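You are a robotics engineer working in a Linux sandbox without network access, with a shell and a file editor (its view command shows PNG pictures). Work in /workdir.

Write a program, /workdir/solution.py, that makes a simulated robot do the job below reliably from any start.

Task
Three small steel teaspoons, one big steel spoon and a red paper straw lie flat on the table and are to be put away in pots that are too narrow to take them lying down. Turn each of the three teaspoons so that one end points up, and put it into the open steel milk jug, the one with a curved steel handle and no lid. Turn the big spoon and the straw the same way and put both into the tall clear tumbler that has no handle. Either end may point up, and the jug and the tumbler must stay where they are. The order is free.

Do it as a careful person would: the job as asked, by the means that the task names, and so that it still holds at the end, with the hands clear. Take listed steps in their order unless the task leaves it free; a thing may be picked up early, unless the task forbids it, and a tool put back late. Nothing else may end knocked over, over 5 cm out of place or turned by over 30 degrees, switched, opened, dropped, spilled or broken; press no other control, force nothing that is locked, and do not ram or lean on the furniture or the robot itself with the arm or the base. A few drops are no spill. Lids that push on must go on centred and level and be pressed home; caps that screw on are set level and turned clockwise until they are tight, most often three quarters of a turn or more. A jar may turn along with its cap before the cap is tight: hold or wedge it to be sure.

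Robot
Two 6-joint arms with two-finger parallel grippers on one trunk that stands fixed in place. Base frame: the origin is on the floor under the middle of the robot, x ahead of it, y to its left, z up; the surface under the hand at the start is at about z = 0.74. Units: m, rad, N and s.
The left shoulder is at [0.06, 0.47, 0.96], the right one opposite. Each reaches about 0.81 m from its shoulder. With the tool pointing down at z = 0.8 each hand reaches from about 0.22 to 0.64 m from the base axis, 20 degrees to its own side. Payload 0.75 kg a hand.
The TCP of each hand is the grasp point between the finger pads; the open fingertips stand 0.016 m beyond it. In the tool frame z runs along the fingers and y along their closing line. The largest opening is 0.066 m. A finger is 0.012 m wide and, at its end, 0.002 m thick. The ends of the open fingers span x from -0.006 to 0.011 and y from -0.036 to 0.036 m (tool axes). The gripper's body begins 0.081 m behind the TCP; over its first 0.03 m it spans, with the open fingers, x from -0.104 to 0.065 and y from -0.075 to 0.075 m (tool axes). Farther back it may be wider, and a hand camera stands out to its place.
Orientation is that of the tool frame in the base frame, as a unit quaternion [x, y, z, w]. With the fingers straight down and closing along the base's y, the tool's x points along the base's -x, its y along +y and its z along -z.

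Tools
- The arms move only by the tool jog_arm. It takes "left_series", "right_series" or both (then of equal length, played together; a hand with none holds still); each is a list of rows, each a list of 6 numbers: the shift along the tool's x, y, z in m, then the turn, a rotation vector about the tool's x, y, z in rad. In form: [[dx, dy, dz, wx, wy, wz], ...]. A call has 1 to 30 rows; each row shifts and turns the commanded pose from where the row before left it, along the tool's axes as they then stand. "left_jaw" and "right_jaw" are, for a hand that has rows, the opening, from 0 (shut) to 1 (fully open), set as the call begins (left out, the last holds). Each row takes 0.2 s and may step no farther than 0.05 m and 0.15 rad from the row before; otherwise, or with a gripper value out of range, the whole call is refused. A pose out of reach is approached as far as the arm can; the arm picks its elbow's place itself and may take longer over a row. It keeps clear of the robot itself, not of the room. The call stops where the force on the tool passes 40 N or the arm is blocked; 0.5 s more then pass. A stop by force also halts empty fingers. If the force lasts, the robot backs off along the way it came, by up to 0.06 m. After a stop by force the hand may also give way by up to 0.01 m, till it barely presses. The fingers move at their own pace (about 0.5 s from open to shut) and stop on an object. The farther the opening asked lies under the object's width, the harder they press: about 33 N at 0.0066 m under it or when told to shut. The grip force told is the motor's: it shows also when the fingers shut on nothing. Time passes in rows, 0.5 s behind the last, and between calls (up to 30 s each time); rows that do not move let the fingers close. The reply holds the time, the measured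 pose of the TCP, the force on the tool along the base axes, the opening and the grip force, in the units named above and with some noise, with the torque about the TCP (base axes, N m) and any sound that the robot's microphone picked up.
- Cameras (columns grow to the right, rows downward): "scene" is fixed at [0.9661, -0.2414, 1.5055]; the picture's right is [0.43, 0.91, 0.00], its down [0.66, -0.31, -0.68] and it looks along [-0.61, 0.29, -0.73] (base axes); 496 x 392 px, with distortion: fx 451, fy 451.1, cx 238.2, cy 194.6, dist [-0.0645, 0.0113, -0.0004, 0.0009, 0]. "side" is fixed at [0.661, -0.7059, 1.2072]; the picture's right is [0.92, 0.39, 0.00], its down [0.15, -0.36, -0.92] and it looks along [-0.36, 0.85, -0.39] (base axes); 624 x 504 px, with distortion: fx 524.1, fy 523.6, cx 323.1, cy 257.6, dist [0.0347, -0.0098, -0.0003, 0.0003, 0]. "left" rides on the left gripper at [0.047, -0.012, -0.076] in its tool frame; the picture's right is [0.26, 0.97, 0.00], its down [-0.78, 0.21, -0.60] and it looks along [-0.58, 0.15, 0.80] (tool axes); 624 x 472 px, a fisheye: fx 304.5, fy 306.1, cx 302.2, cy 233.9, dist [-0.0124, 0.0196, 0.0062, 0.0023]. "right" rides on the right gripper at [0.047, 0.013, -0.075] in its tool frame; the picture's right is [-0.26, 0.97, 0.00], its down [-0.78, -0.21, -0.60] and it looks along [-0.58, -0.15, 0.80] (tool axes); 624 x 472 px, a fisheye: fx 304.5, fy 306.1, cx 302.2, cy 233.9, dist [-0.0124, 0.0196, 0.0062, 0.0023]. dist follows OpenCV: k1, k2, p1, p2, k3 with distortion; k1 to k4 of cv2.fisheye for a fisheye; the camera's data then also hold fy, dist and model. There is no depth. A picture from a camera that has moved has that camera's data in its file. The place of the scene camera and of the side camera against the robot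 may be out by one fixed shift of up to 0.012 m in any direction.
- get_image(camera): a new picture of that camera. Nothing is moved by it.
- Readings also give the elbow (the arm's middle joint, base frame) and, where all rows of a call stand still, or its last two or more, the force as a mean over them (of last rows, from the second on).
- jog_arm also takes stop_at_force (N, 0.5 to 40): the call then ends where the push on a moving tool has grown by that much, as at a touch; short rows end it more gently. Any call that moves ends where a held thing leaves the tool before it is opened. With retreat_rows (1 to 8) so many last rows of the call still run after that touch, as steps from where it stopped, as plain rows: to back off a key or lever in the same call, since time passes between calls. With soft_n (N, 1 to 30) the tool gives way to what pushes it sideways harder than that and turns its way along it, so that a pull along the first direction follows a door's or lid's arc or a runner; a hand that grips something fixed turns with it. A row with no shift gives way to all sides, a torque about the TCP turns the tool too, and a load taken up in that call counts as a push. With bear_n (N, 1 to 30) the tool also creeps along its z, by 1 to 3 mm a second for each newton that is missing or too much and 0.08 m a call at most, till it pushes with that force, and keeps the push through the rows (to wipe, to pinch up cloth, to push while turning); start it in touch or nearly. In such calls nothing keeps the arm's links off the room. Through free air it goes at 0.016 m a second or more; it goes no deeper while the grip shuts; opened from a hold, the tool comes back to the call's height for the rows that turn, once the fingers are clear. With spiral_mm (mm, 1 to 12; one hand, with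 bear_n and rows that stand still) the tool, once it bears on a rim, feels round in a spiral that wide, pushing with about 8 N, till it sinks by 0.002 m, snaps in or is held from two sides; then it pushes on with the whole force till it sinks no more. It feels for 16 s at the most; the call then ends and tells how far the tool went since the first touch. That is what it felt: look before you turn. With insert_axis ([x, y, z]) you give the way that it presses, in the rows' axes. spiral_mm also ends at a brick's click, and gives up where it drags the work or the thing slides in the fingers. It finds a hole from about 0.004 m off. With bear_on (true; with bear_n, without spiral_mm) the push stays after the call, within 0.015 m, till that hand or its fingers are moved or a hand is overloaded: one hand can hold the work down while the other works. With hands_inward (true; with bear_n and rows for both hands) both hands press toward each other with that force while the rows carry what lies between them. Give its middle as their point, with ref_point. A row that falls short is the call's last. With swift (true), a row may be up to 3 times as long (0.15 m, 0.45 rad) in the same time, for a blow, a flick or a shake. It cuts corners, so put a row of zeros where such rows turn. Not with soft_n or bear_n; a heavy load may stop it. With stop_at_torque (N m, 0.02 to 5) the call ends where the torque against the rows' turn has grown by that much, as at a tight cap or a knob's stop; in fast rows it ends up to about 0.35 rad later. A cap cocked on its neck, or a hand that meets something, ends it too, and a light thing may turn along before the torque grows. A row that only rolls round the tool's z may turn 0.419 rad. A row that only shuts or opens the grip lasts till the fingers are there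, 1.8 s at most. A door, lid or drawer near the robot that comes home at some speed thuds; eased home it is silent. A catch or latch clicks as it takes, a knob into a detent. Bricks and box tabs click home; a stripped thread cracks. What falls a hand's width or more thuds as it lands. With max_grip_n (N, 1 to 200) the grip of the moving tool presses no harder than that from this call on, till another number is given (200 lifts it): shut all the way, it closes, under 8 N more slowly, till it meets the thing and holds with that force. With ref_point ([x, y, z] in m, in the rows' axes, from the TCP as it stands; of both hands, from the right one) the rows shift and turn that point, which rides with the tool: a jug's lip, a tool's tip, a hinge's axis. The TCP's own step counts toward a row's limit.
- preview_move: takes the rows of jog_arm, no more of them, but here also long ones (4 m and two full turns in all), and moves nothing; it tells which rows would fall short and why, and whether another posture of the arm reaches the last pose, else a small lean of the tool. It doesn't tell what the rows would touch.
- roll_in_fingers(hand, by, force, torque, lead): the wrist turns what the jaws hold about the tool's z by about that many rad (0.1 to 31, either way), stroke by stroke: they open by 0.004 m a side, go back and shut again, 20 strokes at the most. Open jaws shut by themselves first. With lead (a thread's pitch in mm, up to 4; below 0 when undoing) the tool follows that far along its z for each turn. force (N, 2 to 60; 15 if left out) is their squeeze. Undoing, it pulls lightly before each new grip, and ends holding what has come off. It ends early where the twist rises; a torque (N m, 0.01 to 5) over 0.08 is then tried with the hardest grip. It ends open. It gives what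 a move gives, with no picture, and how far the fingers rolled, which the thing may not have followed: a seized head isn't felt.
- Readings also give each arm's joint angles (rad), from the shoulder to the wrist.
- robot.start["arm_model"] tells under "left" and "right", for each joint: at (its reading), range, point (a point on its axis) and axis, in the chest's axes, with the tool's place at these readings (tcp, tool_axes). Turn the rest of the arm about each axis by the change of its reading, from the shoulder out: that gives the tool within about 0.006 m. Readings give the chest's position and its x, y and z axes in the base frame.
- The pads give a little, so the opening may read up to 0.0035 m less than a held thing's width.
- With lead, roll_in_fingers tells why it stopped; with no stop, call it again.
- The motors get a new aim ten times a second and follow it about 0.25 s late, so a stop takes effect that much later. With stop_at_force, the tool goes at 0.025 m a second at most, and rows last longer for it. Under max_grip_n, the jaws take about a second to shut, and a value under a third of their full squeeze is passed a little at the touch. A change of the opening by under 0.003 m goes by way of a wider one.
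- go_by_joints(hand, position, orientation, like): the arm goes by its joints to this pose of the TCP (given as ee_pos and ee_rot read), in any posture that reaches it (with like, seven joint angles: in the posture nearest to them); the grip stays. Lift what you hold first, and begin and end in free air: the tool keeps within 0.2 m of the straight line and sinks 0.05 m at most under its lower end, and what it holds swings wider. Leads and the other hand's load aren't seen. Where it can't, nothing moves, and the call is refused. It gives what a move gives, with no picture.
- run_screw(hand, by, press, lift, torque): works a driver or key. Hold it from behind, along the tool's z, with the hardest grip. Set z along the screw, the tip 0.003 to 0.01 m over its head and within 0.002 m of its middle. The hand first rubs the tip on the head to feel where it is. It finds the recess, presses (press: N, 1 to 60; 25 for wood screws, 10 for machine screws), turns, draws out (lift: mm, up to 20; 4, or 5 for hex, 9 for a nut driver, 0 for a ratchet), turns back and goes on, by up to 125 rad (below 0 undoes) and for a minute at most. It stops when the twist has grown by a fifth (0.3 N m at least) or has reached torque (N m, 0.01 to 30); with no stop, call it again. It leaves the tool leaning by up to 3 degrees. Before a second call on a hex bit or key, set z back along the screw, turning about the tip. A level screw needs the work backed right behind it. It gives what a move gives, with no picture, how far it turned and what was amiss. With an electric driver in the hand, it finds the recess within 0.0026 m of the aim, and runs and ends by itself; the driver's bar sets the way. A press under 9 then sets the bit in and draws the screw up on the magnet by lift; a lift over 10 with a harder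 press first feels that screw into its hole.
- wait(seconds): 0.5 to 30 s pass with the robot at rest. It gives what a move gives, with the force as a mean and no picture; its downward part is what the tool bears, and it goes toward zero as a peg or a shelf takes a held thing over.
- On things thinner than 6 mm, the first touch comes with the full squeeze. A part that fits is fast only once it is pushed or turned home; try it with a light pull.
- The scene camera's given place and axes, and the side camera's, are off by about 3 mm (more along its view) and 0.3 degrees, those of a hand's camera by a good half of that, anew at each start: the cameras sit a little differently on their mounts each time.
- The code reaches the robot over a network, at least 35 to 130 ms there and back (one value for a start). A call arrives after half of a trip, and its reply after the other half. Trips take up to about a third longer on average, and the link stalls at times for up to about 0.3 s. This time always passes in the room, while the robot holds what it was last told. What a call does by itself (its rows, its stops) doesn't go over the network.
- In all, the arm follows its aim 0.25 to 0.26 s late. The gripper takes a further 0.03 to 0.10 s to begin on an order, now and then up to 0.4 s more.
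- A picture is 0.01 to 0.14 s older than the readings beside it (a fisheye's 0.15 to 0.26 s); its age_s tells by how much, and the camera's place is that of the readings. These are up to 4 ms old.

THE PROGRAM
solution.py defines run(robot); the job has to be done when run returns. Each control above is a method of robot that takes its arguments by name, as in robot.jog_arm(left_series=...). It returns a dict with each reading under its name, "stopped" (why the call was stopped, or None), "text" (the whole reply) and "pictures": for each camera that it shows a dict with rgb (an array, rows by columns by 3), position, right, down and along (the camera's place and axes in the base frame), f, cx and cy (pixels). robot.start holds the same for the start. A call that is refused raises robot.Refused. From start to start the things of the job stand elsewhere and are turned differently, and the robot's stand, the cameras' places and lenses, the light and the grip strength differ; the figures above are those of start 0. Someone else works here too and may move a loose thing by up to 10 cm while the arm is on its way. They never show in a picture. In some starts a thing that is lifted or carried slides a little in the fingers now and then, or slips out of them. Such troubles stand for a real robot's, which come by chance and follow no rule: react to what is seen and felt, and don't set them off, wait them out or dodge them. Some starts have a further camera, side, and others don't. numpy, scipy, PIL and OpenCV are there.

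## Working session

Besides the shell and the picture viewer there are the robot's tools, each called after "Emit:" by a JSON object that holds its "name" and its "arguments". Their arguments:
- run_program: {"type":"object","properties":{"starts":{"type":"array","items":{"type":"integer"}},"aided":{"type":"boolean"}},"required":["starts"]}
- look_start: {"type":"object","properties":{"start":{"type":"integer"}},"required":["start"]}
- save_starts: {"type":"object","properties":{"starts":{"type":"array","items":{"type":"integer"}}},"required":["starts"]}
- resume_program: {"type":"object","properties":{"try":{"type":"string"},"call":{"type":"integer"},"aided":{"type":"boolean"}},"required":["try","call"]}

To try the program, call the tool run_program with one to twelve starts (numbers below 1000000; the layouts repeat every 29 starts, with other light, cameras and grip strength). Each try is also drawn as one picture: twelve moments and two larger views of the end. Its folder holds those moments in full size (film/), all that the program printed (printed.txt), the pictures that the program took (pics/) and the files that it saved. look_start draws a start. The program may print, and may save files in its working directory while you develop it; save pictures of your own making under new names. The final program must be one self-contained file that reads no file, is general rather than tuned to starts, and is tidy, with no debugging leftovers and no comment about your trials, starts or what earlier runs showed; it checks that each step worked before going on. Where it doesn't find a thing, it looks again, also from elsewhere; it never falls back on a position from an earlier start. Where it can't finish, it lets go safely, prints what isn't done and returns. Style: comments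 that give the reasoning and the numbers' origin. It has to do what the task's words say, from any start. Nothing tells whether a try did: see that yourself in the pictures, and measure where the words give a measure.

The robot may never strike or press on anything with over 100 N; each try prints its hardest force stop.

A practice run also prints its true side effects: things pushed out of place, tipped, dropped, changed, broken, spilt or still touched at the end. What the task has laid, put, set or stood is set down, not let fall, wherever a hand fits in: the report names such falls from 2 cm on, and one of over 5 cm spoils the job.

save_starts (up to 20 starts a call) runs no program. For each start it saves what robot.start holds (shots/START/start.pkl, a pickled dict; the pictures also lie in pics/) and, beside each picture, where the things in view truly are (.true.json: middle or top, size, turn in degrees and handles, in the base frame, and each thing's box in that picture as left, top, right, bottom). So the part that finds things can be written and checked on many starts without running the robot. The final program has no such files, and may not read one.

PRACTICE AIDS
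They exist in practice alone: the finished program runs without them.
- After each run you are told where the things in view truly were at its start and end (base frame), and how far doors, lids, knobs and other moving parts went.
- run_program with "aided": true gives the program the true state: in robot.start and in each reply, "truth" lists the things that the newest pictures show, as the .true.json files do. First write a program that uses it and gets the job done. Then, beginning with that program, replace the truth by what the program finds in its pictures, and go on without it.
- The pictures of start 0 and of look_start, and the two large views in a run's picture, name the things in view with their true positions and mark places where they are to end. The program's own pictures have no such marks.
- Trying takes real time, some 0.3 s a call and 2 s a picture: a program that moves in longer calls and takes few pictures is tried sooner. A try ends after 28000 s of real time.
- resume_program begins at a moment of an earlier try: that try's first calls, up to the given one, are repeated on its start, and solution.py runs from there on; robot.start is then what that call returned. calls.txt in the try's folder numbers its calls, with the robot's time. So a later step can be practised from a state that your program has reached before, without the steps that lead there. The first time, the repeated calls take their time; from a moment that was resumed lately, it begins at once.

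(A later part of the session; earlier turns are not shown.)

```bash
cd /workdir && sed -n 420,850p solution.py
```

```text
            cv2.fillConvexPoly(mask, cv2.convexHull(pixels.reshape(-1, 2).astype(np.int32)), 0)

        z = np.linspace(FINGERTIP, -0.07, 16)
        low, high, thick = (np.interp(-z, -FINGER_SECTIONS[:, 0], FINGER_SECTIONS[:, k]) for k in (1, 2, 3))
        for side in (1, -1):
            corners = np.stack([np.column_stack([x, side * (self.gap / 2 + y), z])
                                for x in (low, high) for y in (0 * thick, thick)], 1)
            for k in range(len(z) - 1):
                blank(corners[k:k + 2])
        for y in np.arange(-0.08, 0.08, 0.01):
            blank(np.array([(0.012, y + dy, z) for dy in (0, 0.01) for z in (-0.065, -0.09)]))
        # The camera sits up to 2 mm off its told place, which is 6 pixels at the fingertips.
        mask[:] = cv2.erode(mask, np.ones((11, 11), np.uint8))

    def sees(self, points):
        """Whether the robot leaves the view of these points (an array of rows of points) free."""
        free = self.sample(self.unhidden(), points) > 0.99
        # Where the sight line is level with the plate, it must be in front of it or beside it.
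        for height in (PLATE_UNDER, PLATE_TOP):
            share = (height - points[..., 2]) / np.maximum(self.place[2] - points[..., 2], 1e-3)
            x, y = (points[..., k] + share * (self.place[k] - points[..., k]) for k in (0, 1))
            free &= (share < 0) | (x > PLATE_FRONT + 0.004) | (np.abs(y) > PLATE_HALF)
        return free


# ---------------------------------------------------------------- calibration

CELL = 0.002   # of the maps of the table; about one pixel of the fixed cameras
GRID = np.stack(np.meshgrid(np.arange(0.12, 0.82, CELL), np.arange(-0.56, 0.56, CELL), indexing="ij"), -1)


def blur(image, sigma, weight=None):
    if weight is None:
        return cv2.GaussianBlur(image, (0, 0), sigma)
    weight = weight.astype(np.float32)
    return blur(image * weight, sigma) / (blur(weight, sigma) + 1e-4)


def steepness(view, points):
    """The sine of the angle at which the view looks down on the points."""
    return (view.place[2] - points[..., 2]) / norm(points - view.place)


def grain_map(view):
    """The fine pattern of the table as seen from above, and where the view shows it."""
    points = at_height(GRID, TABLE)
    seen = view.sees(points) & (steepness(view, points) > 0.35)
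    light = view.sample(np.log(blur(view.rgb[..., 0] + view.rgb[..., 1], 0.7) + 10), points)
    # Wood grain has a contrast of about 4 %; stronger edges are cut down to count no more.
    return np.tanh((blur(light, 0.7, seen) - blur(light, 4, seen)) / 0.04) * seen, seen


def match_patches(first, second, search):
    """For patches of one grain map: their place, their place in another, and a weight matrix.

    The weight follows the shape of the correlation peak, as grain fixes only the way across it."""
    half, stride = 20, 32
    shared = cv2.blur((first[1] & second[1]).astype(np.float32), (2 * half + 1,) * 2)
    padded = np.pad(second[0], search)
    for i, j in np.argwhere(shared[half:-half:stride, half:-half:stride] > 0.75) * stride:
        score = cv2.matchTemplate(padded[i:i + 2 * (half + search) + 1, j:j + 2 * (half + search) + 1],
                                  first[0][i:i + 2 * half + 1, j:j + 2 * half + 1], cv2.TM_CCOEFF_NORMED)
        a, b = np.unravel_index(score.argmax(), score.shape)
        if score[a, b] < 0.45 or min(a, b) == 0 or max(a, b) == 2 * search:
            continue
        peak = score[a - 1:a + 2, b - 1:b + 2].astype(float)
        slope = np.array([peak[2, 1] - peak[0, 1], peak[1, 2] - peak[1, 0]]) / 2
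        twist = (peak[0, 2] + peak[2, 0] - peak[0, 0] - peak[2, 2]) / 4
        bend = np.array([[2 * peak[1, 1] - peak[0, 1] - peak[2, 1], twist],
                         [twist, 2 * peak[1, 1] - peak[1, 0] - peak[1, 2]]])
        sharpness, ways = np.linalg.eigh(bend)
        if sharpness[0] > 1e-4:
            shift = np.clip(np.linalg.solve(bend, slope), -1, 1) + [a - search, b - search]
            place = GRID[i + half, j + half]
            yield place, place + CELL * shift, (ways * np.sqrt(sharpness / (1.05 - peak[1, 1]))).T * 3 / CELL


def table_hits(view, rays):
    """Where rays (camera's axes) meet the table, and how that moves with the view's error."""
    rays = rays @ view.axes.T
    rays = rays * ((TABLE - view.place[2]) / rays[:, 2:])
    by_shift = np.zeros((len(rays), 2, 3))
    by_shift[:, 0, 0] = by_shift[:, 1, 1] = 1
    by_shift[:, :, 2] = -rays[:, :2] / rays[:, 2:]
    by_turn = np.cross(rays[:, None], by_shift)
    return (view.place + rays)[:, :2], np.concatenate([by_turn, by_shift], -1)


def pose_by_arm_errors(view):
    """How a hand camera's turn and place change with each of its arm's errors."""
    place, axes, columns = view.place, view.axes, []
    for k in range(len(view.carrier.errors)):
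        view.carrier.errors[k] += 1e-4
        view.correct()
        columns.append(np.r_[rotvec(view.axes @ axes.T), view.place - place] / 1e-4)
        view.carrier.errors[k] -= 1e-4
    view.correct()
    return np.column_stack(columns)


def calibrate(views, arms):
    """Find the errors of arms and cameras that make all views agree on the table's pattern.

    This is a bundle adjustment on a plane. It returns the share of matches that agree."""
    # Expected sizes, from the robot's description: tools 2 to 6 degrees and some millimetres
    # off, hand cameras 0.2 degrees and 2 mm on their mounts, fixed ones 0.3 degrees and 12 mm.
    # What is left for the single picture of a hand is sag and play.
    unknowns = {id(arm.errors): (arm.errors, [0.025] * 6 + [0.004] * 3 + [0.003] * 3 + [0.0017] * 3)
                for arm in arms}
    for view in views:
        unknowns[id(view.error)] = view.error, [0.005] * 3 + [0.002 if view.carrier else 0.007] * 3
    ends = np.cumsum([len(values) for values, _ in unknowns.values()])
    slots = {key: slice(end - len(unknowns[key][0]), end) for key, end in zip(unknowns, ends)}
    stiffness = np.concatenate([sizes for _, sizes in unknowns.values()]) ** -2.0
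    agreeing = 0.0
    for search, leniency in ((22, 20), (10, 5), (4, 2)):
        maps, pairs = [grain_map(view) for view in views], []
        for i, j in combinations(range(len(views)), 2):
            found = [np.array(column) for column in zip(*match_patches(maps[i], maps[j], search))]
            if found:
                rays = [(at_height(xy, TABLE) - views[k].place) @ views[k].axes for k, xy in zip((i, j), found)]
                pairs.append((i, j, rays, found[2]))
        chains = np.zeros((len(views), 6, ends[-1]))
        for view, chain in zip(views, chains):
            chain[:, slots[id(view.error)]] = np.eye(6)
            if view.carrier:
                chain[:, slots[id(view.carrier.errors)]] = pose_by_arm_errors(view)
        for turn in range(14):
            normal = np.diag(stiffness)
            pull = stiffness * np.concatenate([values for values, _ in unknowns.values()])
            trusts = [np.zeros(1)]
            for i, j, rays, weights in pairs:
                (a, by_a), (b, by_b) = table_hits(views[i], rays[0]), table_hits(views[j], rays[1])
                misses = (weights @ (a - b)[..., None])[..., 0]
                # Tall things and reflections give false matches: trust shrinks with the miss,
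                # ever more strictly. Patches overlap and pairs share views, so each counts a third.
                trusts.append(1 / (1 + (norm(misses) / max(1, leniency * 0.7 ** turn)) ** 2))
                rows = (weights @ np.concatenate([by_a, -by_b], -1)).reshape(-1, 12)
                weighted, chain = rows.T * np.repeat(trusts[-1], 2) / 3, np.vstack(chains[[i, j]])
                normal += chain.T @ (weighted @ rows) @ chain
                pull += chain.T @ (weighted @ misses.ravel())
            step = np.linalg.solve(normal, pull)
            for key, (values, _) in unknowns.items():
                values -= step[slots[key]]
            for view in views:
                view.correct()
            agreeing = np.mean(np.concatenate(trusts) > 0.3)
    return agreeing


# ---------------------------------------------------------------- the things and how to find them

@dataclass(frozen=True)
class Kind:
    """Something to be put away. Sizes here and below are the measured ones of these things."""
    name: str
    length: float
    pot: str
    count: int

    @property
    def is_spoon(self):
        return "spoon" in self.name

    @property
    def safe_depth(self):
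        """With its tip this far under a rim, its centre of mass is inside and it can't topple out."""
        return self.length * (0.39 if self.is_spoon else 0.47)

    def half_width(self, share):
        """At shares of the length, from -0.5 (the handle's end) to 0.5 (the bowl's tip)."""
        if not self.is_spoon:
            return 0.003 + 0 * share
        bowl = 0.103 * np.sqrt(np.maximum(1 - ((share - 0.34) / 0.16) ** 2, 0))
        return self.length * np.maximum(bowl, 0.022 - 0.026 * share)


# In the order of the work. The teaspoons go first, while nothing tall is in the hands' way. The straw
# has to reach the tumbler's floor to stay in, so it goes before the spoon's bowl lies there.
KINDS = [Kind("teaspoon", 0.14, "jug", 3), Kind("straw", 0.197, "tumbler", 1),
         Kind("big spoon", 0.189, "tumbler", 1)]
# An outline in plain view scores 0.4 to 0.8, one in glare 0.25 to 0.4; chance gives up to 0.3.
FAINT_FIT, FAIR_FIT, CLEAR_FIT = 0.24, 0.33, 0.4
GREY = np.float32([100, 100, 100])   # stands in for what no camera sees


@dataclass(eq=False)
class Thing:
    """A thing that lies on the table: its middle, and the heading of the end that is to go down."""
    kind: Kind
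    place: np.ndarray
    heading: float
    score: float = 0.0

    def points(self, along, across=0.0):
        along, across = np.broadcast_arrays(along, across)
        return self.place[..., None, :] + turned(np.stack([along, across], -1), self.heading)

    def distance(self, places):
        """From the thing's middle line."""
        along, across = np.moveaxis(turned(places - self.place, -self.heading), -1, 0)
        return np.hypot(np.maximum(np.abs(along) - self.kind.length / 2, 0), across)

    def covers(self, other):
        """Whether both are fits to the same thing: a good part of this one lies on the other."""
        return np.mean(other.distance(self.points(np.linspace(-0.5, 0.5, 30) * self.kind.length)) < 0.008) > 0.3


@dataclass(eq=False)
class Pot:
    """The jug or the tumbler: its axis, and the heading of the jug's spout."""
    name: str
    rim: float
    radius: float
    spout: float
    place: np.ndarray = None
    heading: float = 0.0
    contents: list = field(default_factory=list)   # (kind, heading of the hand that put it in)
    tries: list = field(default_factory=list)      # (arm, heading) since the last thing went in

    def outline(self):
        """Points of the rim, about the axis, with the spout toward x."""
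        angles = np.linspace(-np.pi, np.pi, 40, endpoint=False)
        radii = self.radius + self.spout * np.maximum(1 - np.abs(angles), 0) ** 2
        return radii[:, None] * level(angles)[:, :2]


def empty_pots():
    return {"jug": Pot("jug", 0.849, 0.035, 0.009), "tumbler": Pot("tumbler", 0.854, 0.038, 0.0)}


def turned(points, heading):
    cos, sin, x, y = np.cos(heading), np.sin(heading), points[..., 0], points[..., 1]
    return np.stack([cos * x - sin * y, sin * x + cos * y], -1)


def read_map(image, points):
    """A map's values at places given as an array of rows of points."""
    cells = ((points[..., :2] - GRID[0, 0]) / CELL).astype(np.float32)
    return cv2.remap(image, cells[..., 1], cells[..., 0], cv2.INTER_LINEAR, borderMode=cv2.BORDER_REPLICATE)


def best_fits(score, places, headings, count):
    """Up to `count` separate peaks of score(places, headings), each as (value, place, heading)."""
    batches = np.array_split(np.arange(len(places)), len(places) // 20000 + 1)
    peaks, fits = np.concatenate([score(places[batch], headings[batch]) for batch in batches]), []
    steps = np.column_stack(all_of(range(-2, 3), range(-2, 3), range(-2, 3)))
    while len(fits) < count and np.isfinite(peaks).any():
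        place, heading = places[peaks.argmax()], headings[peaks.argmax()]
        peaks[(norm(places - place) < 0.02) & (np.abs(wrapped(headings - heading)) < 1)] = -np.inf
        for size in (0.002, 0.001, 0.0005):
            near = place + size * steps[:, :2], heading + size / 0.05 * steps[:, 2]
            fine = score(*near)
            place, heading = near[0][fine.argmax()], near[1][fine.argmax()]
        fits.append((float(fine.max()), place, heading))
    return fits


def doubled_edges(channels, faint):
    """Edges as vectors of twice their normal's angle, so that both flanks of a thin line count
    alike. Their length is 0.5 for a step of `faint` a cell, and 1 for any strong one."""
    down, across = np.gradient(channels, axis=(0, 1))
    doubled = np.dstack([(down ** 2 - across ** 2).sum(-1), (2 * down * across).sum(-1)])
    return doubled / ((down ** 2 + across ** 2).sum(-1, keepdims=True) + faint ** 2)


def edge_strength(edges, normal):
    return edges[..., 0] * np.cos(2 * normal) + edges[..., 1] * np.sin(2 * normal)


def rim_edges(views, height):
    """The edges that the views agree on at this height. Those at other heights fall on different
    places in each view and average out."""
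    points = at_height(GRID, height)
    total, count = 0, 0.3
    for view in views:
        seen = view.sees(points) & (steepness(view, points) > 0.3)
        light = view.sample(np.log(view.rgb.sum(-1) + 30), points)
        total = total + doubled_edges(light[..., None], 0.04) * seen[..., None]
        count = count + seen
    return blur((total / count[..., None]).astype(np.float32), 0.6)


def fit_rim(pot, views, places, headings):
    """The best fit of the pot's rim among these places and headings: score, place, heading."""
    edges, outline = rim_edges(views, pot.rim), pot.outline()
    normals = heading_of(np.roll(outline, 1, 0) - np.roll(outline, -1, 0)) + np.pi / 2

    def score(places, headings):
        def at(offset):
            points = places[:, None] + turned(outline + offset * level(normals)[:, :2], headings[:, None])
            return edge_strength(read_map(edges, points), normals + headings[:, None])

        # A rim is a thin line, and it shows all round, not on a part of the outline only.
        sectors = (at(0.0) - (at(0.006) + at(-0.006)) / 2).reshape(len(places), 10, -1).mean(-1)
        return sectors.mean(1) - 0.5 * sectors.std(1)

    return best_fits(score, np.repeat(places, len(headings), 0), np.tile(headings, len(places)), 1)[0]


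def colour_channels(rgb):
    """Log brightness and warmth (red over blue), in units of what tells steel from wood."""
    total = rgb.sum(-1) + 30
    return np.dstack([np.log(total) / 0.4, (rgb[..., 0] - rgb[..., 2]) / total / 0.08])


def behind_pots(view, points, pots):
    """Whether the sight lines to the points pass through an opaque pot or its handle."""
    hidden = np.zeros(points.shape[:-1], bool)
    for pot in pots:
        for height in np.linspace(TABLE + 0.01, pot.rim, 5):
            share = (height - points[..., 2:]) / (view.place[2] - points[..., 2:])
            hidden |= norm((points + share * (view.place - points))[..., :2] - pot.place) < pot.radius + 0.01
    return hidden


def local_median(channels, seen, width):
    """The median of each colour channel in a window so many cells wide."""
    medians = []
    for channel in channels.transpose(2, 0, 1):
        filled = np.where(seen, channel, blur(channel, 8, seen))
        levels = np.clip((filled + 2) * 12, 0, 255).astype(np.uint8)
        medians.append((cv2.medianBlur(levels, width) + 0.5) / 12 - 2)
    return np.dstack(medians)


def top_views(views, pots):
    """Each view's colours as seen from above, and its weight: resolution and steepness, 0 if hidden."""
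    points = at_height(GRID, TABLE)
    for view in views:
        slope = steepness(view, points)
        seen = view.sees(points) & (slope > 0.3) & ~behind_pots(view, points, pots)
        seen &= GRID[..., 0] > PLATE_FRONT + 0.002
        weight = seen * slope ** 2 * view.focal[0] / norm(points - view.place) / 1000
        yield view.sample(view.rgb, points), weight.astype(np.float32)


def weighted_mean(pairs, unseen):
    """The mean of maps, each with a map of its weights; `unseen` where none has any."""
    total, weights = 0.002 * unseen, 0.002
    for image, weight in pairs:
        total, weights = total + image * weight[..., None], weights + weight[..., None]
    return (total / weights).astype(np.float32)


def past(view, height):
    """Where the view's sight lines through the map's places at this height meet the table."""
    return view.place[:2] + (GRID - view.place[:2]) * (view.place[2] - TABLE) / (view.place[2] - TABLE - height)


def table_maps(views, pots):
    """What the views agree on at the height of a handle's end (3 mm) and of a neck or bowl (12 mm).

    The four channels: how much a place differs from the table round it (0 to 1), its edges, and
    whether it is hidden. Then the redness: 0.09 on the straw's stripes taken together, 0 on steel."""
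    tops, cues = list(top_views(views, pots)), []
    for rgb, weight in tops:
        channels = colour_channels(rgb)
        # 70 mm is near twice the width of the big spoon's bowl, so the median passes over it.
        odd = norm(channels - local_median(channels, weight > 0, 35)) ** 2
        edges = doubled_edges(blur(channels, 0.5), 0.15)
        cues.append((np.dstack([odd / (odd + 0.5), edges, 0 * odd]), weight))

    def merged(pairs, height, unseen):
        return weighted_mean(([read_map(image, past(view, height)) for image in pair]
                              for view, pair in zip(views, pairs)), unseen)

    low, high = (merged(cues, height, np.float32([0, 0, 0, 1])) for height in (0.003, 0.012))
    colour = merged(tops, 0.004, GREY)
    return low, high, (colour @ np.float32([1, -2, 1])) / (colour.sum(-1) + 30)


def table_edge(views):
    """The x at which the table begins: at a step in colour that runs all along, or under the plate."""
    channels = colour_channels(weighted_mean(top_views(views, []), GREY))
    # From floor to wood the step is 0.8 or more; grain and glare give up to 0.35.
    steps = norm(np.median(channels[3:] - channels[:-3], 1))
    x = GRID[3:, 0, 0]
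    return x[(steps > 0.5) & (x < 0.4)].max(initial=PLATE_FRONT)


def clutter_heights(views, pots):
    """How high whatever stands on each place reaches: up to where the views see the table past it."""
    tops = list(top_views(views, pots))
    # Only the table and the towel are wide enough to set the median of a 140 mm window.
    ground = local_median(colour_channels(weighted_mean(tops, GREY)), sum(weight for _, weight in tops) > 0, 71)
    votes = []
    for rgb, weight in tops:
        gaps = colour_channels(cv2.medianBlur(rgb, 5)) - ground
        # Each camera has its own gain and cast.
        gaps -= np.median(gaps[weight > 0], 0) if weight.any() else 0
        votes.append(np.dstack([(norm(gaps) < 1) & (weight > 0), weight > 0]).astype(np.float32))
    heights, standing = np.zeros(GRID.shape[:2]), True
    for height in np.arange(0.01, 0.15, 0.01):
        tally = sum(read_map(vote, past(view, height)) for view, vote in zip(views, votes))
        # A place counts as free once a quarter of the views that show it see plain ground there.
        standing &= tally[..., 0] < 0.25 * tally[..., 1]
        heights[standing] = height + 0.005
    return heights


def fit_things(kind, maps, places, axes):
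    """The best fits of the kind's outline among these places, lying about along these axes."""
    (low, high, redness), length = maps, kind.length
    circle = level(np.radians(np.linspace(-140, 140, 12)))[:, :2]
    bowl_axes = np.array([0.16, 0.103]) * length
    outside = 0.009   # this far from an outline, its blur and its shadow have ended

    def score(places, headings):
        things = Thing(kind, places, headings[:, None])

        def at(image, along, across=0.0, normal=np.pi / 2):
            """Oddness, the strength of edges with that normal, and hiddenness, for each thing and point."""
            cue = read_map(image, things.points(along, across))
            return cue[..., 0], edge_strength(cue[..., 1:3], normal + things.heading), cue[..., 3]

        def contrast(odd, edge, beyond):
            # Edges count most: they last where glare or mirrored wood wipes out the colours.
            return 0.3 * (odd - beyond[0]) + 0.7 * (edge - 0.4 * beyond[1])

        def shaft(image, along):
            half = kind.half_width(np.clip(along / length, -0.5, 0.1))
            odd, _, hidden = at(image, along)
            edge = np.minimum(at(image, along, half + 0.001)[1], at(image, along, -half - 0.001)[1])
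            beyond = np.add(at(image, along, half + outside), at(image, along, -half - outside)) / 2
            return contrast(odd, edge, beyond), hidden

        def end(sign):
            values, hidden = shaft(low, sign * (length / 2 + np.array([-0.012, -0.005, 0.005, 0.011, 0.02])))
            _, edge, _ = at(low, np.array([sign * length / 2]), normal=0.0)
            step = values[:, :2].mean(1) - np.maximum(values[:, 2:], 0).mean(1) + 0.4 * edge[:, 0]
```

```bash
cd /workdir && sed -n 850,1250p solution.py
```

```text
            step = values[:, :2].mean(1) - np.maximum(values[:, 2:], 0).mean(1) + 0.4 * edge[:, 0]
            return step[:, None], hidden[:, 1:3].max(1, keepdims=True)

        def bowl():
            (odd, _, _), (_, edge, hidden), beyond = (
                at(high, *([0.34 * length, 0] + (bowl_axes + margin) * circle).T, heading_of(circle / bowl_axes))
                for margin in (-0.004, 0, outside))
            return contrast(odd, edge, beyond), hidden

        if kind.is_spoon:
            handle = (shaft(low, np.linspace(-0.45, -0.25, 4) * length),
                      shaft(high, np.linspace(-0.15, 0.12, 5) * length))
            parts = [np.concatenate(handle, -1), end(-1), bowl()]
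        else:
            parts = [shaft(low, np.linspace(-0.45, 0.45, 14) * length), end(-1), end(1)]
        # What is out of sight counts as a fair fit in its part, and lowers the whole.
        seen = 1 - np.hstack([hidden for _, hidden in parts]).mean(1)
        parts = [values * (1 - hidden) + 0.45 * hidden for values, hidden in parts]
        parts = [values.mean(1) - 0.5 * values.std(1) for values in parts]
        # The straw has to be red, a spoon's bowl not. The stripes repeat every 10 mm; the samples don't.
        shares = np.linspace(0.24 if kind.is_spoon else -0.45, 0.45, 26)
        red = read_map(redness, things.points(shares * length)).mean(1)
        tint = np.clip(1.4 - np.abs(red) / 0.06 if kind.is_spoon else red / 0.06, 0.4, 1)
        # Each part has to be there: a bright line or a blob alone makes no spoon.
        return (np.mean(parts, 0) + np.min(parts, 0)) / 2 * tint * seen

    # The straw's spiral stripes turn its edges by up to 20 degrees.
    turns = np.radians(np.add.outer([0, 180], range(-12, 13, 4)).ravel() if kind.is_spoon else range(-24, 25, 4))
    fits = best_fits(score, np.repeat(places, len(turns), 0), np.add.outer(axes, turns).ravel(), 12)
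    return [Thing(kind, place, heading, value) for value, place, heading in fits]


def likely_places(maps, area):
    """A thing's middle lies on a ridge of odd places; the edges round it tell the way it runs."""
    both = (maps[0] + maps[1]) / 2
    odd, edges = both[..., 0], blur(both[..., 1:3], 4)
    likely = (odd > blur(odd, 3) + 0.03) & (norm(edges) > 0.1) & area
    return GRID[likely], heading_of(edges[likely]) / 2 + np.pi / 2


def find_things(views, pots, area, kinds, least):
    """What lies in that area of the table and scores over `least`, the surest first."""
    maps = table_maps(views, pots)
    places, axes = likely_places(maps, area)
    if not len(places):
        return []
    found = []
    for thing in sorted((thing for kind in kinds for thing in fit_things(kind, maps, places, axes)),
                        key=lambda thing: -thing.score):
        if thing.score > least and not any(thing.covers(other) for other in found):
            found.append(thing)
    return found


def novelty(view, other):
    """Where a picture shows something that another from the same place doesn't (0 to 1)."""
    new, old = (colour_channels(blur(picture.rgb, 0.8)) for picture in (view, other))
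    # Exposure and glare change whole regions, far wider than a spoon's bowl (20 pixels).
    new -= local_median(new - old, np.ones(new.shape[:2], bool), 51)
    # A resting arm creeps by up to a pixel, so any value found in a 3 by 3 window is no news.
    window = np.ones((3, 3))
    gap = norm(new - np.clip(new, cv2.erode(old, window), cv2.dilate(old, window))) ** 2
    return (gap / (gap + 0.25 ** 2)).astype(np.float32)


def sight_hold(hold, shots):
    """How the thing really lies in the hand, from two pictures between which only that hand moved.

    `shots` holds (view, tcp, tool) for each. The fingers let the thing slide and swing only in
    their middle plane, so it is looked for there, as a line that starts at the pads."""
    way = unit(hold.tip - hold.top)
    grip = hold.top + way * (-hold.top[0] / way[0])
    swings, reaches = np.radians(np.arange(-75, 76)), np.arange(0.016, hold.kind.length, 0.002)
    ways = rot(swings[:, None] * [0, 1, 0]) @ way
    # A spoon is bent by up to 6 mm either way.
    asides = np.arange(-3, 4)[:, None] * 0.002 * np.cross(ways, [0, 1, 0])[:, None, None]
    plane = (grip + reaches[:, None, None] * ways[:, None, None] + asides).reshape(len(swings), -1, 3)
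    shown = np.array([view.sample(novelty(view, other), tcp + plane @ tool.T)
                      for (view, tcp, tool), (other, _, _) in zip(shots, shots[::-1])])
    # The fingers differ between the pictures too; near them, nothing counts for a line or against it.
    breadth = np.interp(-plane[..., 2], -FINGER_SECTIONS[:, 0], FINGER_SECTIONS[:, 2], left=0)
    shown = np.where(np.abs(plane[..., 0]) < breadth + 0.004, 0.3, shown.mean(0))
    shown = shown.reshape(len(swings), len(reaches), -1)
    sums = np.cumsum(0.7 * shown.max(-1) + 0.3 * shown.mean(-1) - 0.3, 1)
    k, n = np.unravel_index(sums.argmax(), sums.shape)
    tip = grip + reaches[n] * ways[k]
    return replace(hold, tip=tip, top=tip - hold.kind.length * ways[k]), sums[k, n] / (n + 1) + 0.3


def sight_standing(kind, pot, view, before):
    """How clearly the view shows a thing that stands in a clear pot and wasn't in the picture
    before: the share of its length, 0.7 to 1 if it is there, 0.4 by chance."""
    lean, back, aside = all_of(np.radians(np.arange(0, 360, 3)), [0.01, 0.016, 0.022, 0.028], [-0.008, 0.0, 0.008])
    foot = at_height(pot.place + turned(np.column_stack([-back, aside]), lean), POT_FLOOR + 0.003)
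    crossing = at_height(pot.place + (pot.radius - 0.004) * level(lean)[:, :2], pot.rim)
    line = foot[:, None] + np.linspace(0.05, 0.97, 40)[:, None] * kind.length * unit(crossing - foot)[:, None]
    return view.sample(novelty(view, before), line).mean(1).max()


# ---------------------------------------------------------------- planning

CRUISE = 0.86        # between places, all of a hand and its load stays above the pots' rims
HOVER = 0.135        # a hand that rises by this from the table is at cruising height
POT_FLOOR = TABLE + 0.006
GREATEST_FALL = 0.04  # nothing is let go higher over a pot's floor
PICK_GAP = 0.028     # leaves 8 mm on each side of the widest handle
RELEASE_GAP = 0.022  # frees every handle, and keeps the fingers over the mouth
STAGING_COST = 4.6   # a comfortable grasp and insertion cost 1 to 3; above this, a detour pays


@dataclass(eq=False)
class Hold:
    """How a thing lies in a hand: the end that is to go down and the other end, in tool axes."""
    kind: Kind
    tip: np.ndarray
    top: np.ndarray

    @classmethod
    def of(cls, thing, tcp, tool):
        """Closing fingers draw the thing into their middle plane."""
        ends = at_height(thing.points(np.array([0.5, -0.5]) * thing.kind.length), TABLE + 0.006)
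        return cls(thing.kind, *((ends - tcp) @ tool * [1, 0, 1]))

    @property
    def pitch(self):
        """The tool's pitch, in the sense of tool_frame, at which the thing lies level."""
        return np.arctan2((self.tip - self.top)[2], (self.top - self.tip)[0])

    @property
    def grasp(self):
        """The grasp, in the sense of grasp_pose, with which the hand can lay the thing down."""
        flip = np.pi * (self.tip[0] > self.top[0])
        along = (FINGERTIP * UP - (self.tip + self.top) / 2) @ unit(self.tip - self.top)
        # A thing that has swung farther than the hand can lean is swung back by the table.
        return along, np.clip(wrapped(self.pitch + flip), -0.55, 0.55), flip, 0.0

    def balls(self):
        share = np.linspace(-0.46, 0.46, 12)
        centres = self.top + (share[:, None] + 0.5) * (self.tip - self.top)
        return np.column_stack([centres, np.maximum(0.7 * self.kind.half_width(share), 0.005)])


class Room:
    """All that stands on the table, and the plate, as distance maps at a number of heights."""

    def __init__(self, edge, clutter, pots, things):
        self.edge, heights = edge, TABLE + clutter

        def stand(place, radius, top):
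            np.maximum(heights, top * (norm(GRID - place) < radius), out=heights)

        for pot in pots:
            stand(pot.place, pot.radius + 0.002, pot.rim + 0.002)
            stand(pot.place, pot.radius + pot.spout, pot.rim - 0.02)
            if pot.spout:
                # The handle is opposite the spout and reaches 0.08 m from the axis.
                for out, radius, below in ((0.038, 0.011, -0.002), (-0.05, 0.012, 0.003), (-0.068, 0.012, 0.006)):
                    stand(pot.place + out * level(pot.heading)[:2], radius, pot.rim - below)
            # What is in a pot leans on its rim at up to 30 degrees, away from the hand that let go.
            for kind, lean in pot.contents:
                stand(pot.place + 0.32 * kind.length * level(lean)[:2], 0.13 * kind.length,
                      POT_FLOOR + 0.96 * kind.length)
        for thing in things:
            for share in np.linspace(-0.48, 0.48, 25):
                stand(thing.points(share * thing.kind.length), thing.kind.half_width(share) + 0.001, TABLE + 0.015)
        heights[GRID[..., 0] < PLATE_FRONT] = PLATE_TOP
        heights = heights.round(3)
        self.layers = [(top, CELL * cv2.distanceTransform((heights < top).astype(np.uint8), cv2.DIST_L2, 5))
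                       for top in np.unique(heights[heights > TABLE + 0.001])]

    def clearance(self, centres, radii):
        """For each row of balls, the least distance to anything but the table itself."""
        return np.min([(np.hypot(read_map(distance, centres), np.maximum(centres[..., 2] - top, 0)) - radii).min(1)
                       for top, distance in self.layers], 0)


def own_clearance(arm, q):
    """How far the large housing on the gripper is from the arm's own forearm."""
    centres, radii = arm_balls(arm, q, HOUSING_BALLS)
    count = len(HOUSING_BALLS)
    return (norm(centres[:, :count, None] - centres[:, None, count:]) - radii[:count, None] - 0.03).min((1, 2))


def clearance_between(balls, other_balls):
    """For each row of the first balls, the least distance to any of the others."""
    (centres, radii), (others, other_radii) = balls, other_balls
    gaps = norm(centres[:, :, None, None] - others.reshape(-1, len(other_radii), 3)) - other_radii
    return (gaps.min((2, 3)) - radii).min(1)


def stroke_cost(arm, room, low, high, tool, gap):
    """The cost of moving the tool up and down between two places; infinite if it can't be done.

    In a room made of upright things the lowest posture has the least room. The fingers are
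    placed to within 3 mm; the body, which an error in the tool's lean moves more, gets 9 mm."""
    bottom, top = arm.posture(low, tool), arm.posture(high, tool)
    cost = np.full(len(low), np.inf)
    good = np.flatnonzero(np.abs(top - bottom).max(1) < 1.2)
    good = good[np.minimum(own_clearance(arm, bottom[good]), own_clearance(arm, top[good])) > 0.005]
    if len(good):
        q = np.stack([bottom[good], top[good]])
        centres, radii = arm_balls(arm, q[0], hand_balls(gap))
        fingers = len(finger_balls(gap))
        spare = room.clearance(centres, radii + np.where(np.arange(len(radii)) < fingers, 0.003, 0.009))
        spare = np.minimum(spare, (centres[..., 2] - radii)[:, fingers:].min(1) - TABLE - 0.025)
        # Near the ends of its reach or of a joint's range, or with a nearly straight wrist, the arm
        # has no room for corrections: 5 mm and 2 degrees beyond the bare limits are kept in any case.
        ease = np.minimum(np.minimum(q - arm.kin.limits[:, 0], arm.kin.limits[:, 1] - q).min(-1),
                          q[..., 4] - np.radians(6)).min(0)
        wrist = arm.kin.forward(q)[2][..., 4, :]
        slack = (sum(arm.kin.lengths) - norm(wrist - arm.kin.shoulder)).min(0)
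        unease = 2 * np.exp(-np.abs(spare) / 0.006) + 2 * np.exp(-ease / 0.12) + 3 * np.exp(-slack / 0.015)
        cost[good] = np.where((spare > 0) & (ease > np.radians(6)) & (slack > 0.012), unease, np.inf)
    return cost


def grasp_pose(place, heading, along, pitch, flip=0.0, roll=0.0):
    """The pose with the fingertips on the table, astride a thing at `along` from its middle."""
    tool = tool_frame(heading + flip, pitch, roll)
    # A leaning fingertip touches with its corner, 9 mm from its middle.
    rise = 0.009 * np.abs(np.sin(pitch)) + PICK_GAP / 2 * np.abs(np.sin(roll))
    tips = at_height(place, TABLE) + np.asarray(along)[..., None] * level(heading)
    return tips + np.asarray(rise)[..., None] * UP - FINGERTIP * tool[..., 2], tool


def grasp_cost(arm, room, *grasp):
    tcp, tool = grasp_pose(*grasp)
    tcp, tool = tcp.reshape(-1, 3), tool.reshape(-1, 3, 3)
    return stroke_cost(arm, room, tcp, tcp + HOVER * UP, tool, PICK_GAP)


@dataclass(eq=False)
class Insertion:
    """The way into a pot: the tool's axes, and the TCP short of the mouth, above it and at the release."""
    cost: float
    heading: float
    tool: np.ndarray
    short: np.ndarray
    above: np.ndarray
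    inside: np.ndarray


def plan_insertion(arm, room, pot, hold, near=None):
    """The best way to stand the held thing in the pot.

    With `near`, it is at about that heading, and may use the lean and drop kept in reserve for a
    thing that hangs otherwise than it was meant to."""
    headings, leans, fall = np.radians(np.arange(-100, 101, 5)), [7, 12, 17], 0.032
    if near is not None:
        headings, leans, fall = near + np.radians([-10, -5, 0, 5, 10]), [2, 7, 12, 17, 22, 27], GREATEST_FALL
    # The fingers don't fit into a pot, so a short thing has to slide the last of the way by itself.
    drops = np.arange(0.003, min(fall, pot.rim - POT_FLOOR - hold.kind.safe_depth), 0.004)
    heading, lean, drop = all_of(headings, np.radians(leans), drops)
    tool, ahead = hanging_frame(heading, hold.pitch + lean), level(heading)
    # The tip enters at the mouth's middle. Leaning away from the hand, the thing ends with its tip
    # and its crossing of the rim equally far from the axis, and tips away when it is let go.
    back = (pot.rim - POT_FLOOR - drop) / 2 * np.tan(lean)
    above = at_height(pot.place, pot.rim + 0.03) - tool @ hold.tip
    short = above + 0.015 * UP - 0.035 * ahead
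    inside = at_height(pot.place, POT_FLOOR) + drop[:, None] * UP - back[:, None] * ahead - tool @ hold.tip
    cost = stroke_cost(arm, room, inside, above, tool, RELEASE_GAP)
    cost += ((lean - np.radians(10)) / np.radians(10)) ** 2 + drop / 0.025
    # Coming from the same side as before keeps the hand away from what leans on the far rim.
    for _, earlier in pot.contents:
        cost += 0.5 * (1 - np.cos(heading - earlier))
    if near is None:
        cost[np.isnan(arm.posture(short, tool)).any(1)] = np.inf
        # After a failure, another side or the other arm gets a turn.
        cost += 1.5 * sum(np.abs(heading - failed) < np.radians(20) for user, failed in pot.tries if user is arm)
    else:
        cost += 3 * np.abs(heading - near)
    k = cost.argmin()
    return Insertion(cost[k], heading[k], tool[k], short[k], above[k], inside[k])


def end_grasps(arm, room, pot, kind):
    """Grasps near the end from which this arm can stand the thing in the pot: along, pitch, cost."""
    # A spoon's handle lies flat on the table near its end, where the pads would only nip it. From a
    # third of its length on it is 5 mm up, rising at 11 degrees, and near the centre of mass.
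    shares, best_pitch = ([0.33, 0.37, 0.41], 11) if kind.is_spoon else ([0.14, 0.2, 0.26, 0.32, 0.38], 0)
    share, pitch = all_of(shares, np.radians([0, 6, 12, 18, 26]))
    along, thing = (share - 0.5) * kind.length, Thing(kind, np.zeros(2), 0.0)
    cost = np.array([plan_insertion(arm, room, pot, Hold.of(thing, *grasp_pose(thing.place, 0.0, *grasp))).cost
                     for grasp in zip(along, pitch)])
    # A pad that is askew to a low thing covers less of it, and near the end it is soon off it.
    cost += ((np.degrees(pitch) - best_pitch) / 18) ** 2 + 0.06 / share
    good = np.isfinite(cost)
    return along[good], pitch[good], cost[good]


@dataclass(eq=False)
class Plan:
    """Which arm takes the thing and how, and whether it can put it away from that grasp."""
    cost: float
    arm: Arm
    grasp: tuple
    direct: bool = True


def plan_pick(arms, room, pot, thing):
    """Take the thing to its pot directly if that is comfortable, else lay it better first."""
    kind, plans = thing.kind, []
    grasps = {arm: end_grasps(arm, room, pot, kind) for arm in arms}
    for arm, (along, pitch, cost) in grasps.items():
        # Either end of the straw may go down, which is the same as a flipped hand at its other end.
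        for flip in [0.0] if kind.is_spoon else [0.0, np.pi]:
            total = cost + grasp_cost(arm, room, thing.place, thing.heading + flip, along, pitch)
            plans += [Plan(c, arm, (a * np.cos(flip), p, flip, 0.0)) for c, a, p in zip(total, along, pitch)]
    best = min(plans, key=lambda plan: plan.cost, default=Plan(np.inf, None, ()))
    if best.cost > STAGING_COST:
        best = min([best, *plan_staging(room, thing, grasps)], key=lambda plan: plan.cost)
    if not np.isfinite(best.cost):
        raise Setback(f"no hand can get at the {kind.name}")
    return best


def resting_places(room, kind, grasps):
    """Free places and headings for a thing, and the cost of taking it to its pot from there."""
    x, y, heading = all_of(np.arange(0.3, 0.52, 0.03), np.arange(-0.35, 0.36, 0.035),
                           np.arange(0, 2 * np.pi, np.pi / 8))
    places, along = np.column_stack([x, y]), np.linspace(-0.5, 0.5, 9)[:, None] * kind.length
    axis = at_height(places, TABLE)[:, None] + along * level(heading)[:, None]
    # With room for the open fingers all round, and far enough from the edge for the straw to roll a bit.
    free = (room.clearance(axis, np.zeros(9)) > 0.035) & (axis[..., 0].min(1) > room.edge + 0.07)
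    places, heading = places[free], heading[free]
    if not len(places):
        raise Setback(f"there is no free place for the {kind.name}")
    later = np.full(len(places), 100.0)   # so high that such a place is taken only for want of any other
    for arm, (along, pitch, cost) in grasps.items():
        for k in cost.argsort()[:4]:
            later = np.minimum(later, cost[k] + grasp_cost(arm, room, places, heading, along[k], pitch[k]))
    return places, heading, later


def plan_staging(room, thing, grasps):
    """Grasps anywhere along the thing, with which an arm can lay it where an end grasp will do."""
    kind = thing.kind
    places, heading, later = resting_places(room, kind, grasps)
    shares = np.linspace(-0.13, 0.11, 5) if kind.is_spoon else np.linspace(-0.36, 0.36, 7)
    options = along, pitch, flip, roll = all_of(shares * kind.length, np.radians(np.arange(-30, 31, 10)),
                                                [0.0, np.pi], np.radians(np.arange(-32, 33, 8)))
    for arm in grasps:
        # A sideways lean keeps one fingertip off the table. That suits a spoon's middle, where the
        # handle arches, but hardly the straw, whose top is only 6 mm up.
        now = (grasp_cost(arm, room, thing.place, thing.heading, *options) + (pitch / np.radians(30)) ** 2
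               + (6 if kind.is_spoon else 15) * np.abs(roll) + (4 + 120 * np.abs(roll)) * np.abs(along))
        for k in now.argsort()[:8]:
            laying = grasp_cost(arm, room, places, heading, along[k], pitch[k], flip[k])
            yield Plan(now[k] + (laying + later).min() + STAGING_COST / 2, arm,
                       tuple(option[k] for option in options), direct=False)


def plan_laying(arm, arms, room, pot):
    """Where the arm best lays what it holds, to be taken anew."""
    kind = arm.held.kind
    grasps = {taker: end_grasps(taker, room, pot, kind) for taker in arms}
    places, heading, later = resting_places(room, kind, grasps)
    cost = later + grasp_cost(arm, room, places, heading, *arm.held.grasp) + 2 * norm(places - arm.pose()[0][:2])
    if not np.isfinite(cost.min()):
        raise Setback(f"the {kind.name} can't be laid down from this grip")
    return Thing(kind, places[cost.argmin()], heading[cost.argmin()])


def watch_postures(arm, pot, heading, holder_balls):
    """Postures from which the arm's camera sees the pot's mouth and, from the side, what hangs over
    it. The best comes first, and each further one looks from another bearing."""
    askew, side, distance, slope = all_of(np.radians(np.arange(-50, 51, 10)), [-1, 1], [0.24, 0.28, 0.33, 0.39],
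                                          np.radians([25, 35, 45]))
    bearing = heading + side * np.pi / 2 + askew
    # The sight line is 16 degrees off the tool's z, where the picture is free of the fingers.
    tool = tool_frame(bearing, np.radians(90 - 16) - slope)
    sight = np.cos(slope)[:, None] * level(bearing) - np.sin(slope)[:, None] * UP
    q = arm.posture(at_height(pot.place, pot.rim + 0.05) - distance[:, None] * sight - tool @ CAMERA_IN_TOOL, tool)
    cost = (askew / np.radians(35)) ** 2 + distance / 0.1 + np.abs(slope - np.radians(35)) / np.radians(20)
    fresh = ~np.isnan(q).any(1)
    for k in cost.argsort():
        if (fresh[k] and own_clearance(arm, q[[k]]) > 0.005
                and clearance_between(arm_balls(arm, q[[k]], hand_balls(FULL_GAP)), holder_balls) > 0.035):
            fresh &= np.abs(bearing - bearing[k]) > np.radians(15)
            yield q[k]


def plan_route(arm, end, room, other, via):
    """Postures from the arm's goal to `end`, at cruising height and clear of the other arm."""
    in_tool, other_balls = arm.balls(), arm_balls(other, other.q, other.balls())

    def spare(path):
        # A moving hand trails its aim by up to 15 mm, and of two arms each may do so.
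        centres, radii = arm_balls(arm, path, in_tool)
        return np.min([room.clearance(centres, radii) - 0.015, (centres[..., 2] - radii).min(1) - CRUISE,
                       clearance_between((centres, radii), other_balls) - 0.03,
                       own_clearance(arm, path) - 0.005], 0)

    def raised(q, height):
        tcp, tool = arm.pose(q)
        return np.vstack([q, arm.line(q, at_height(tcp, height), tool, 0.025)]) if tcp[2] < height else q[None]

    # No route can have more room than its own ends.
    needed = min(0, spare(np.array([arm.goal, end])).min()) - 0.003
    for stops, height in product([[]] + [[q] for q in via], (0, 0.94, 0.99, 1.04, 1.1, 1.16)):
        up, down = raised(arm.goal, height), raised(end, height)[::-1]
```

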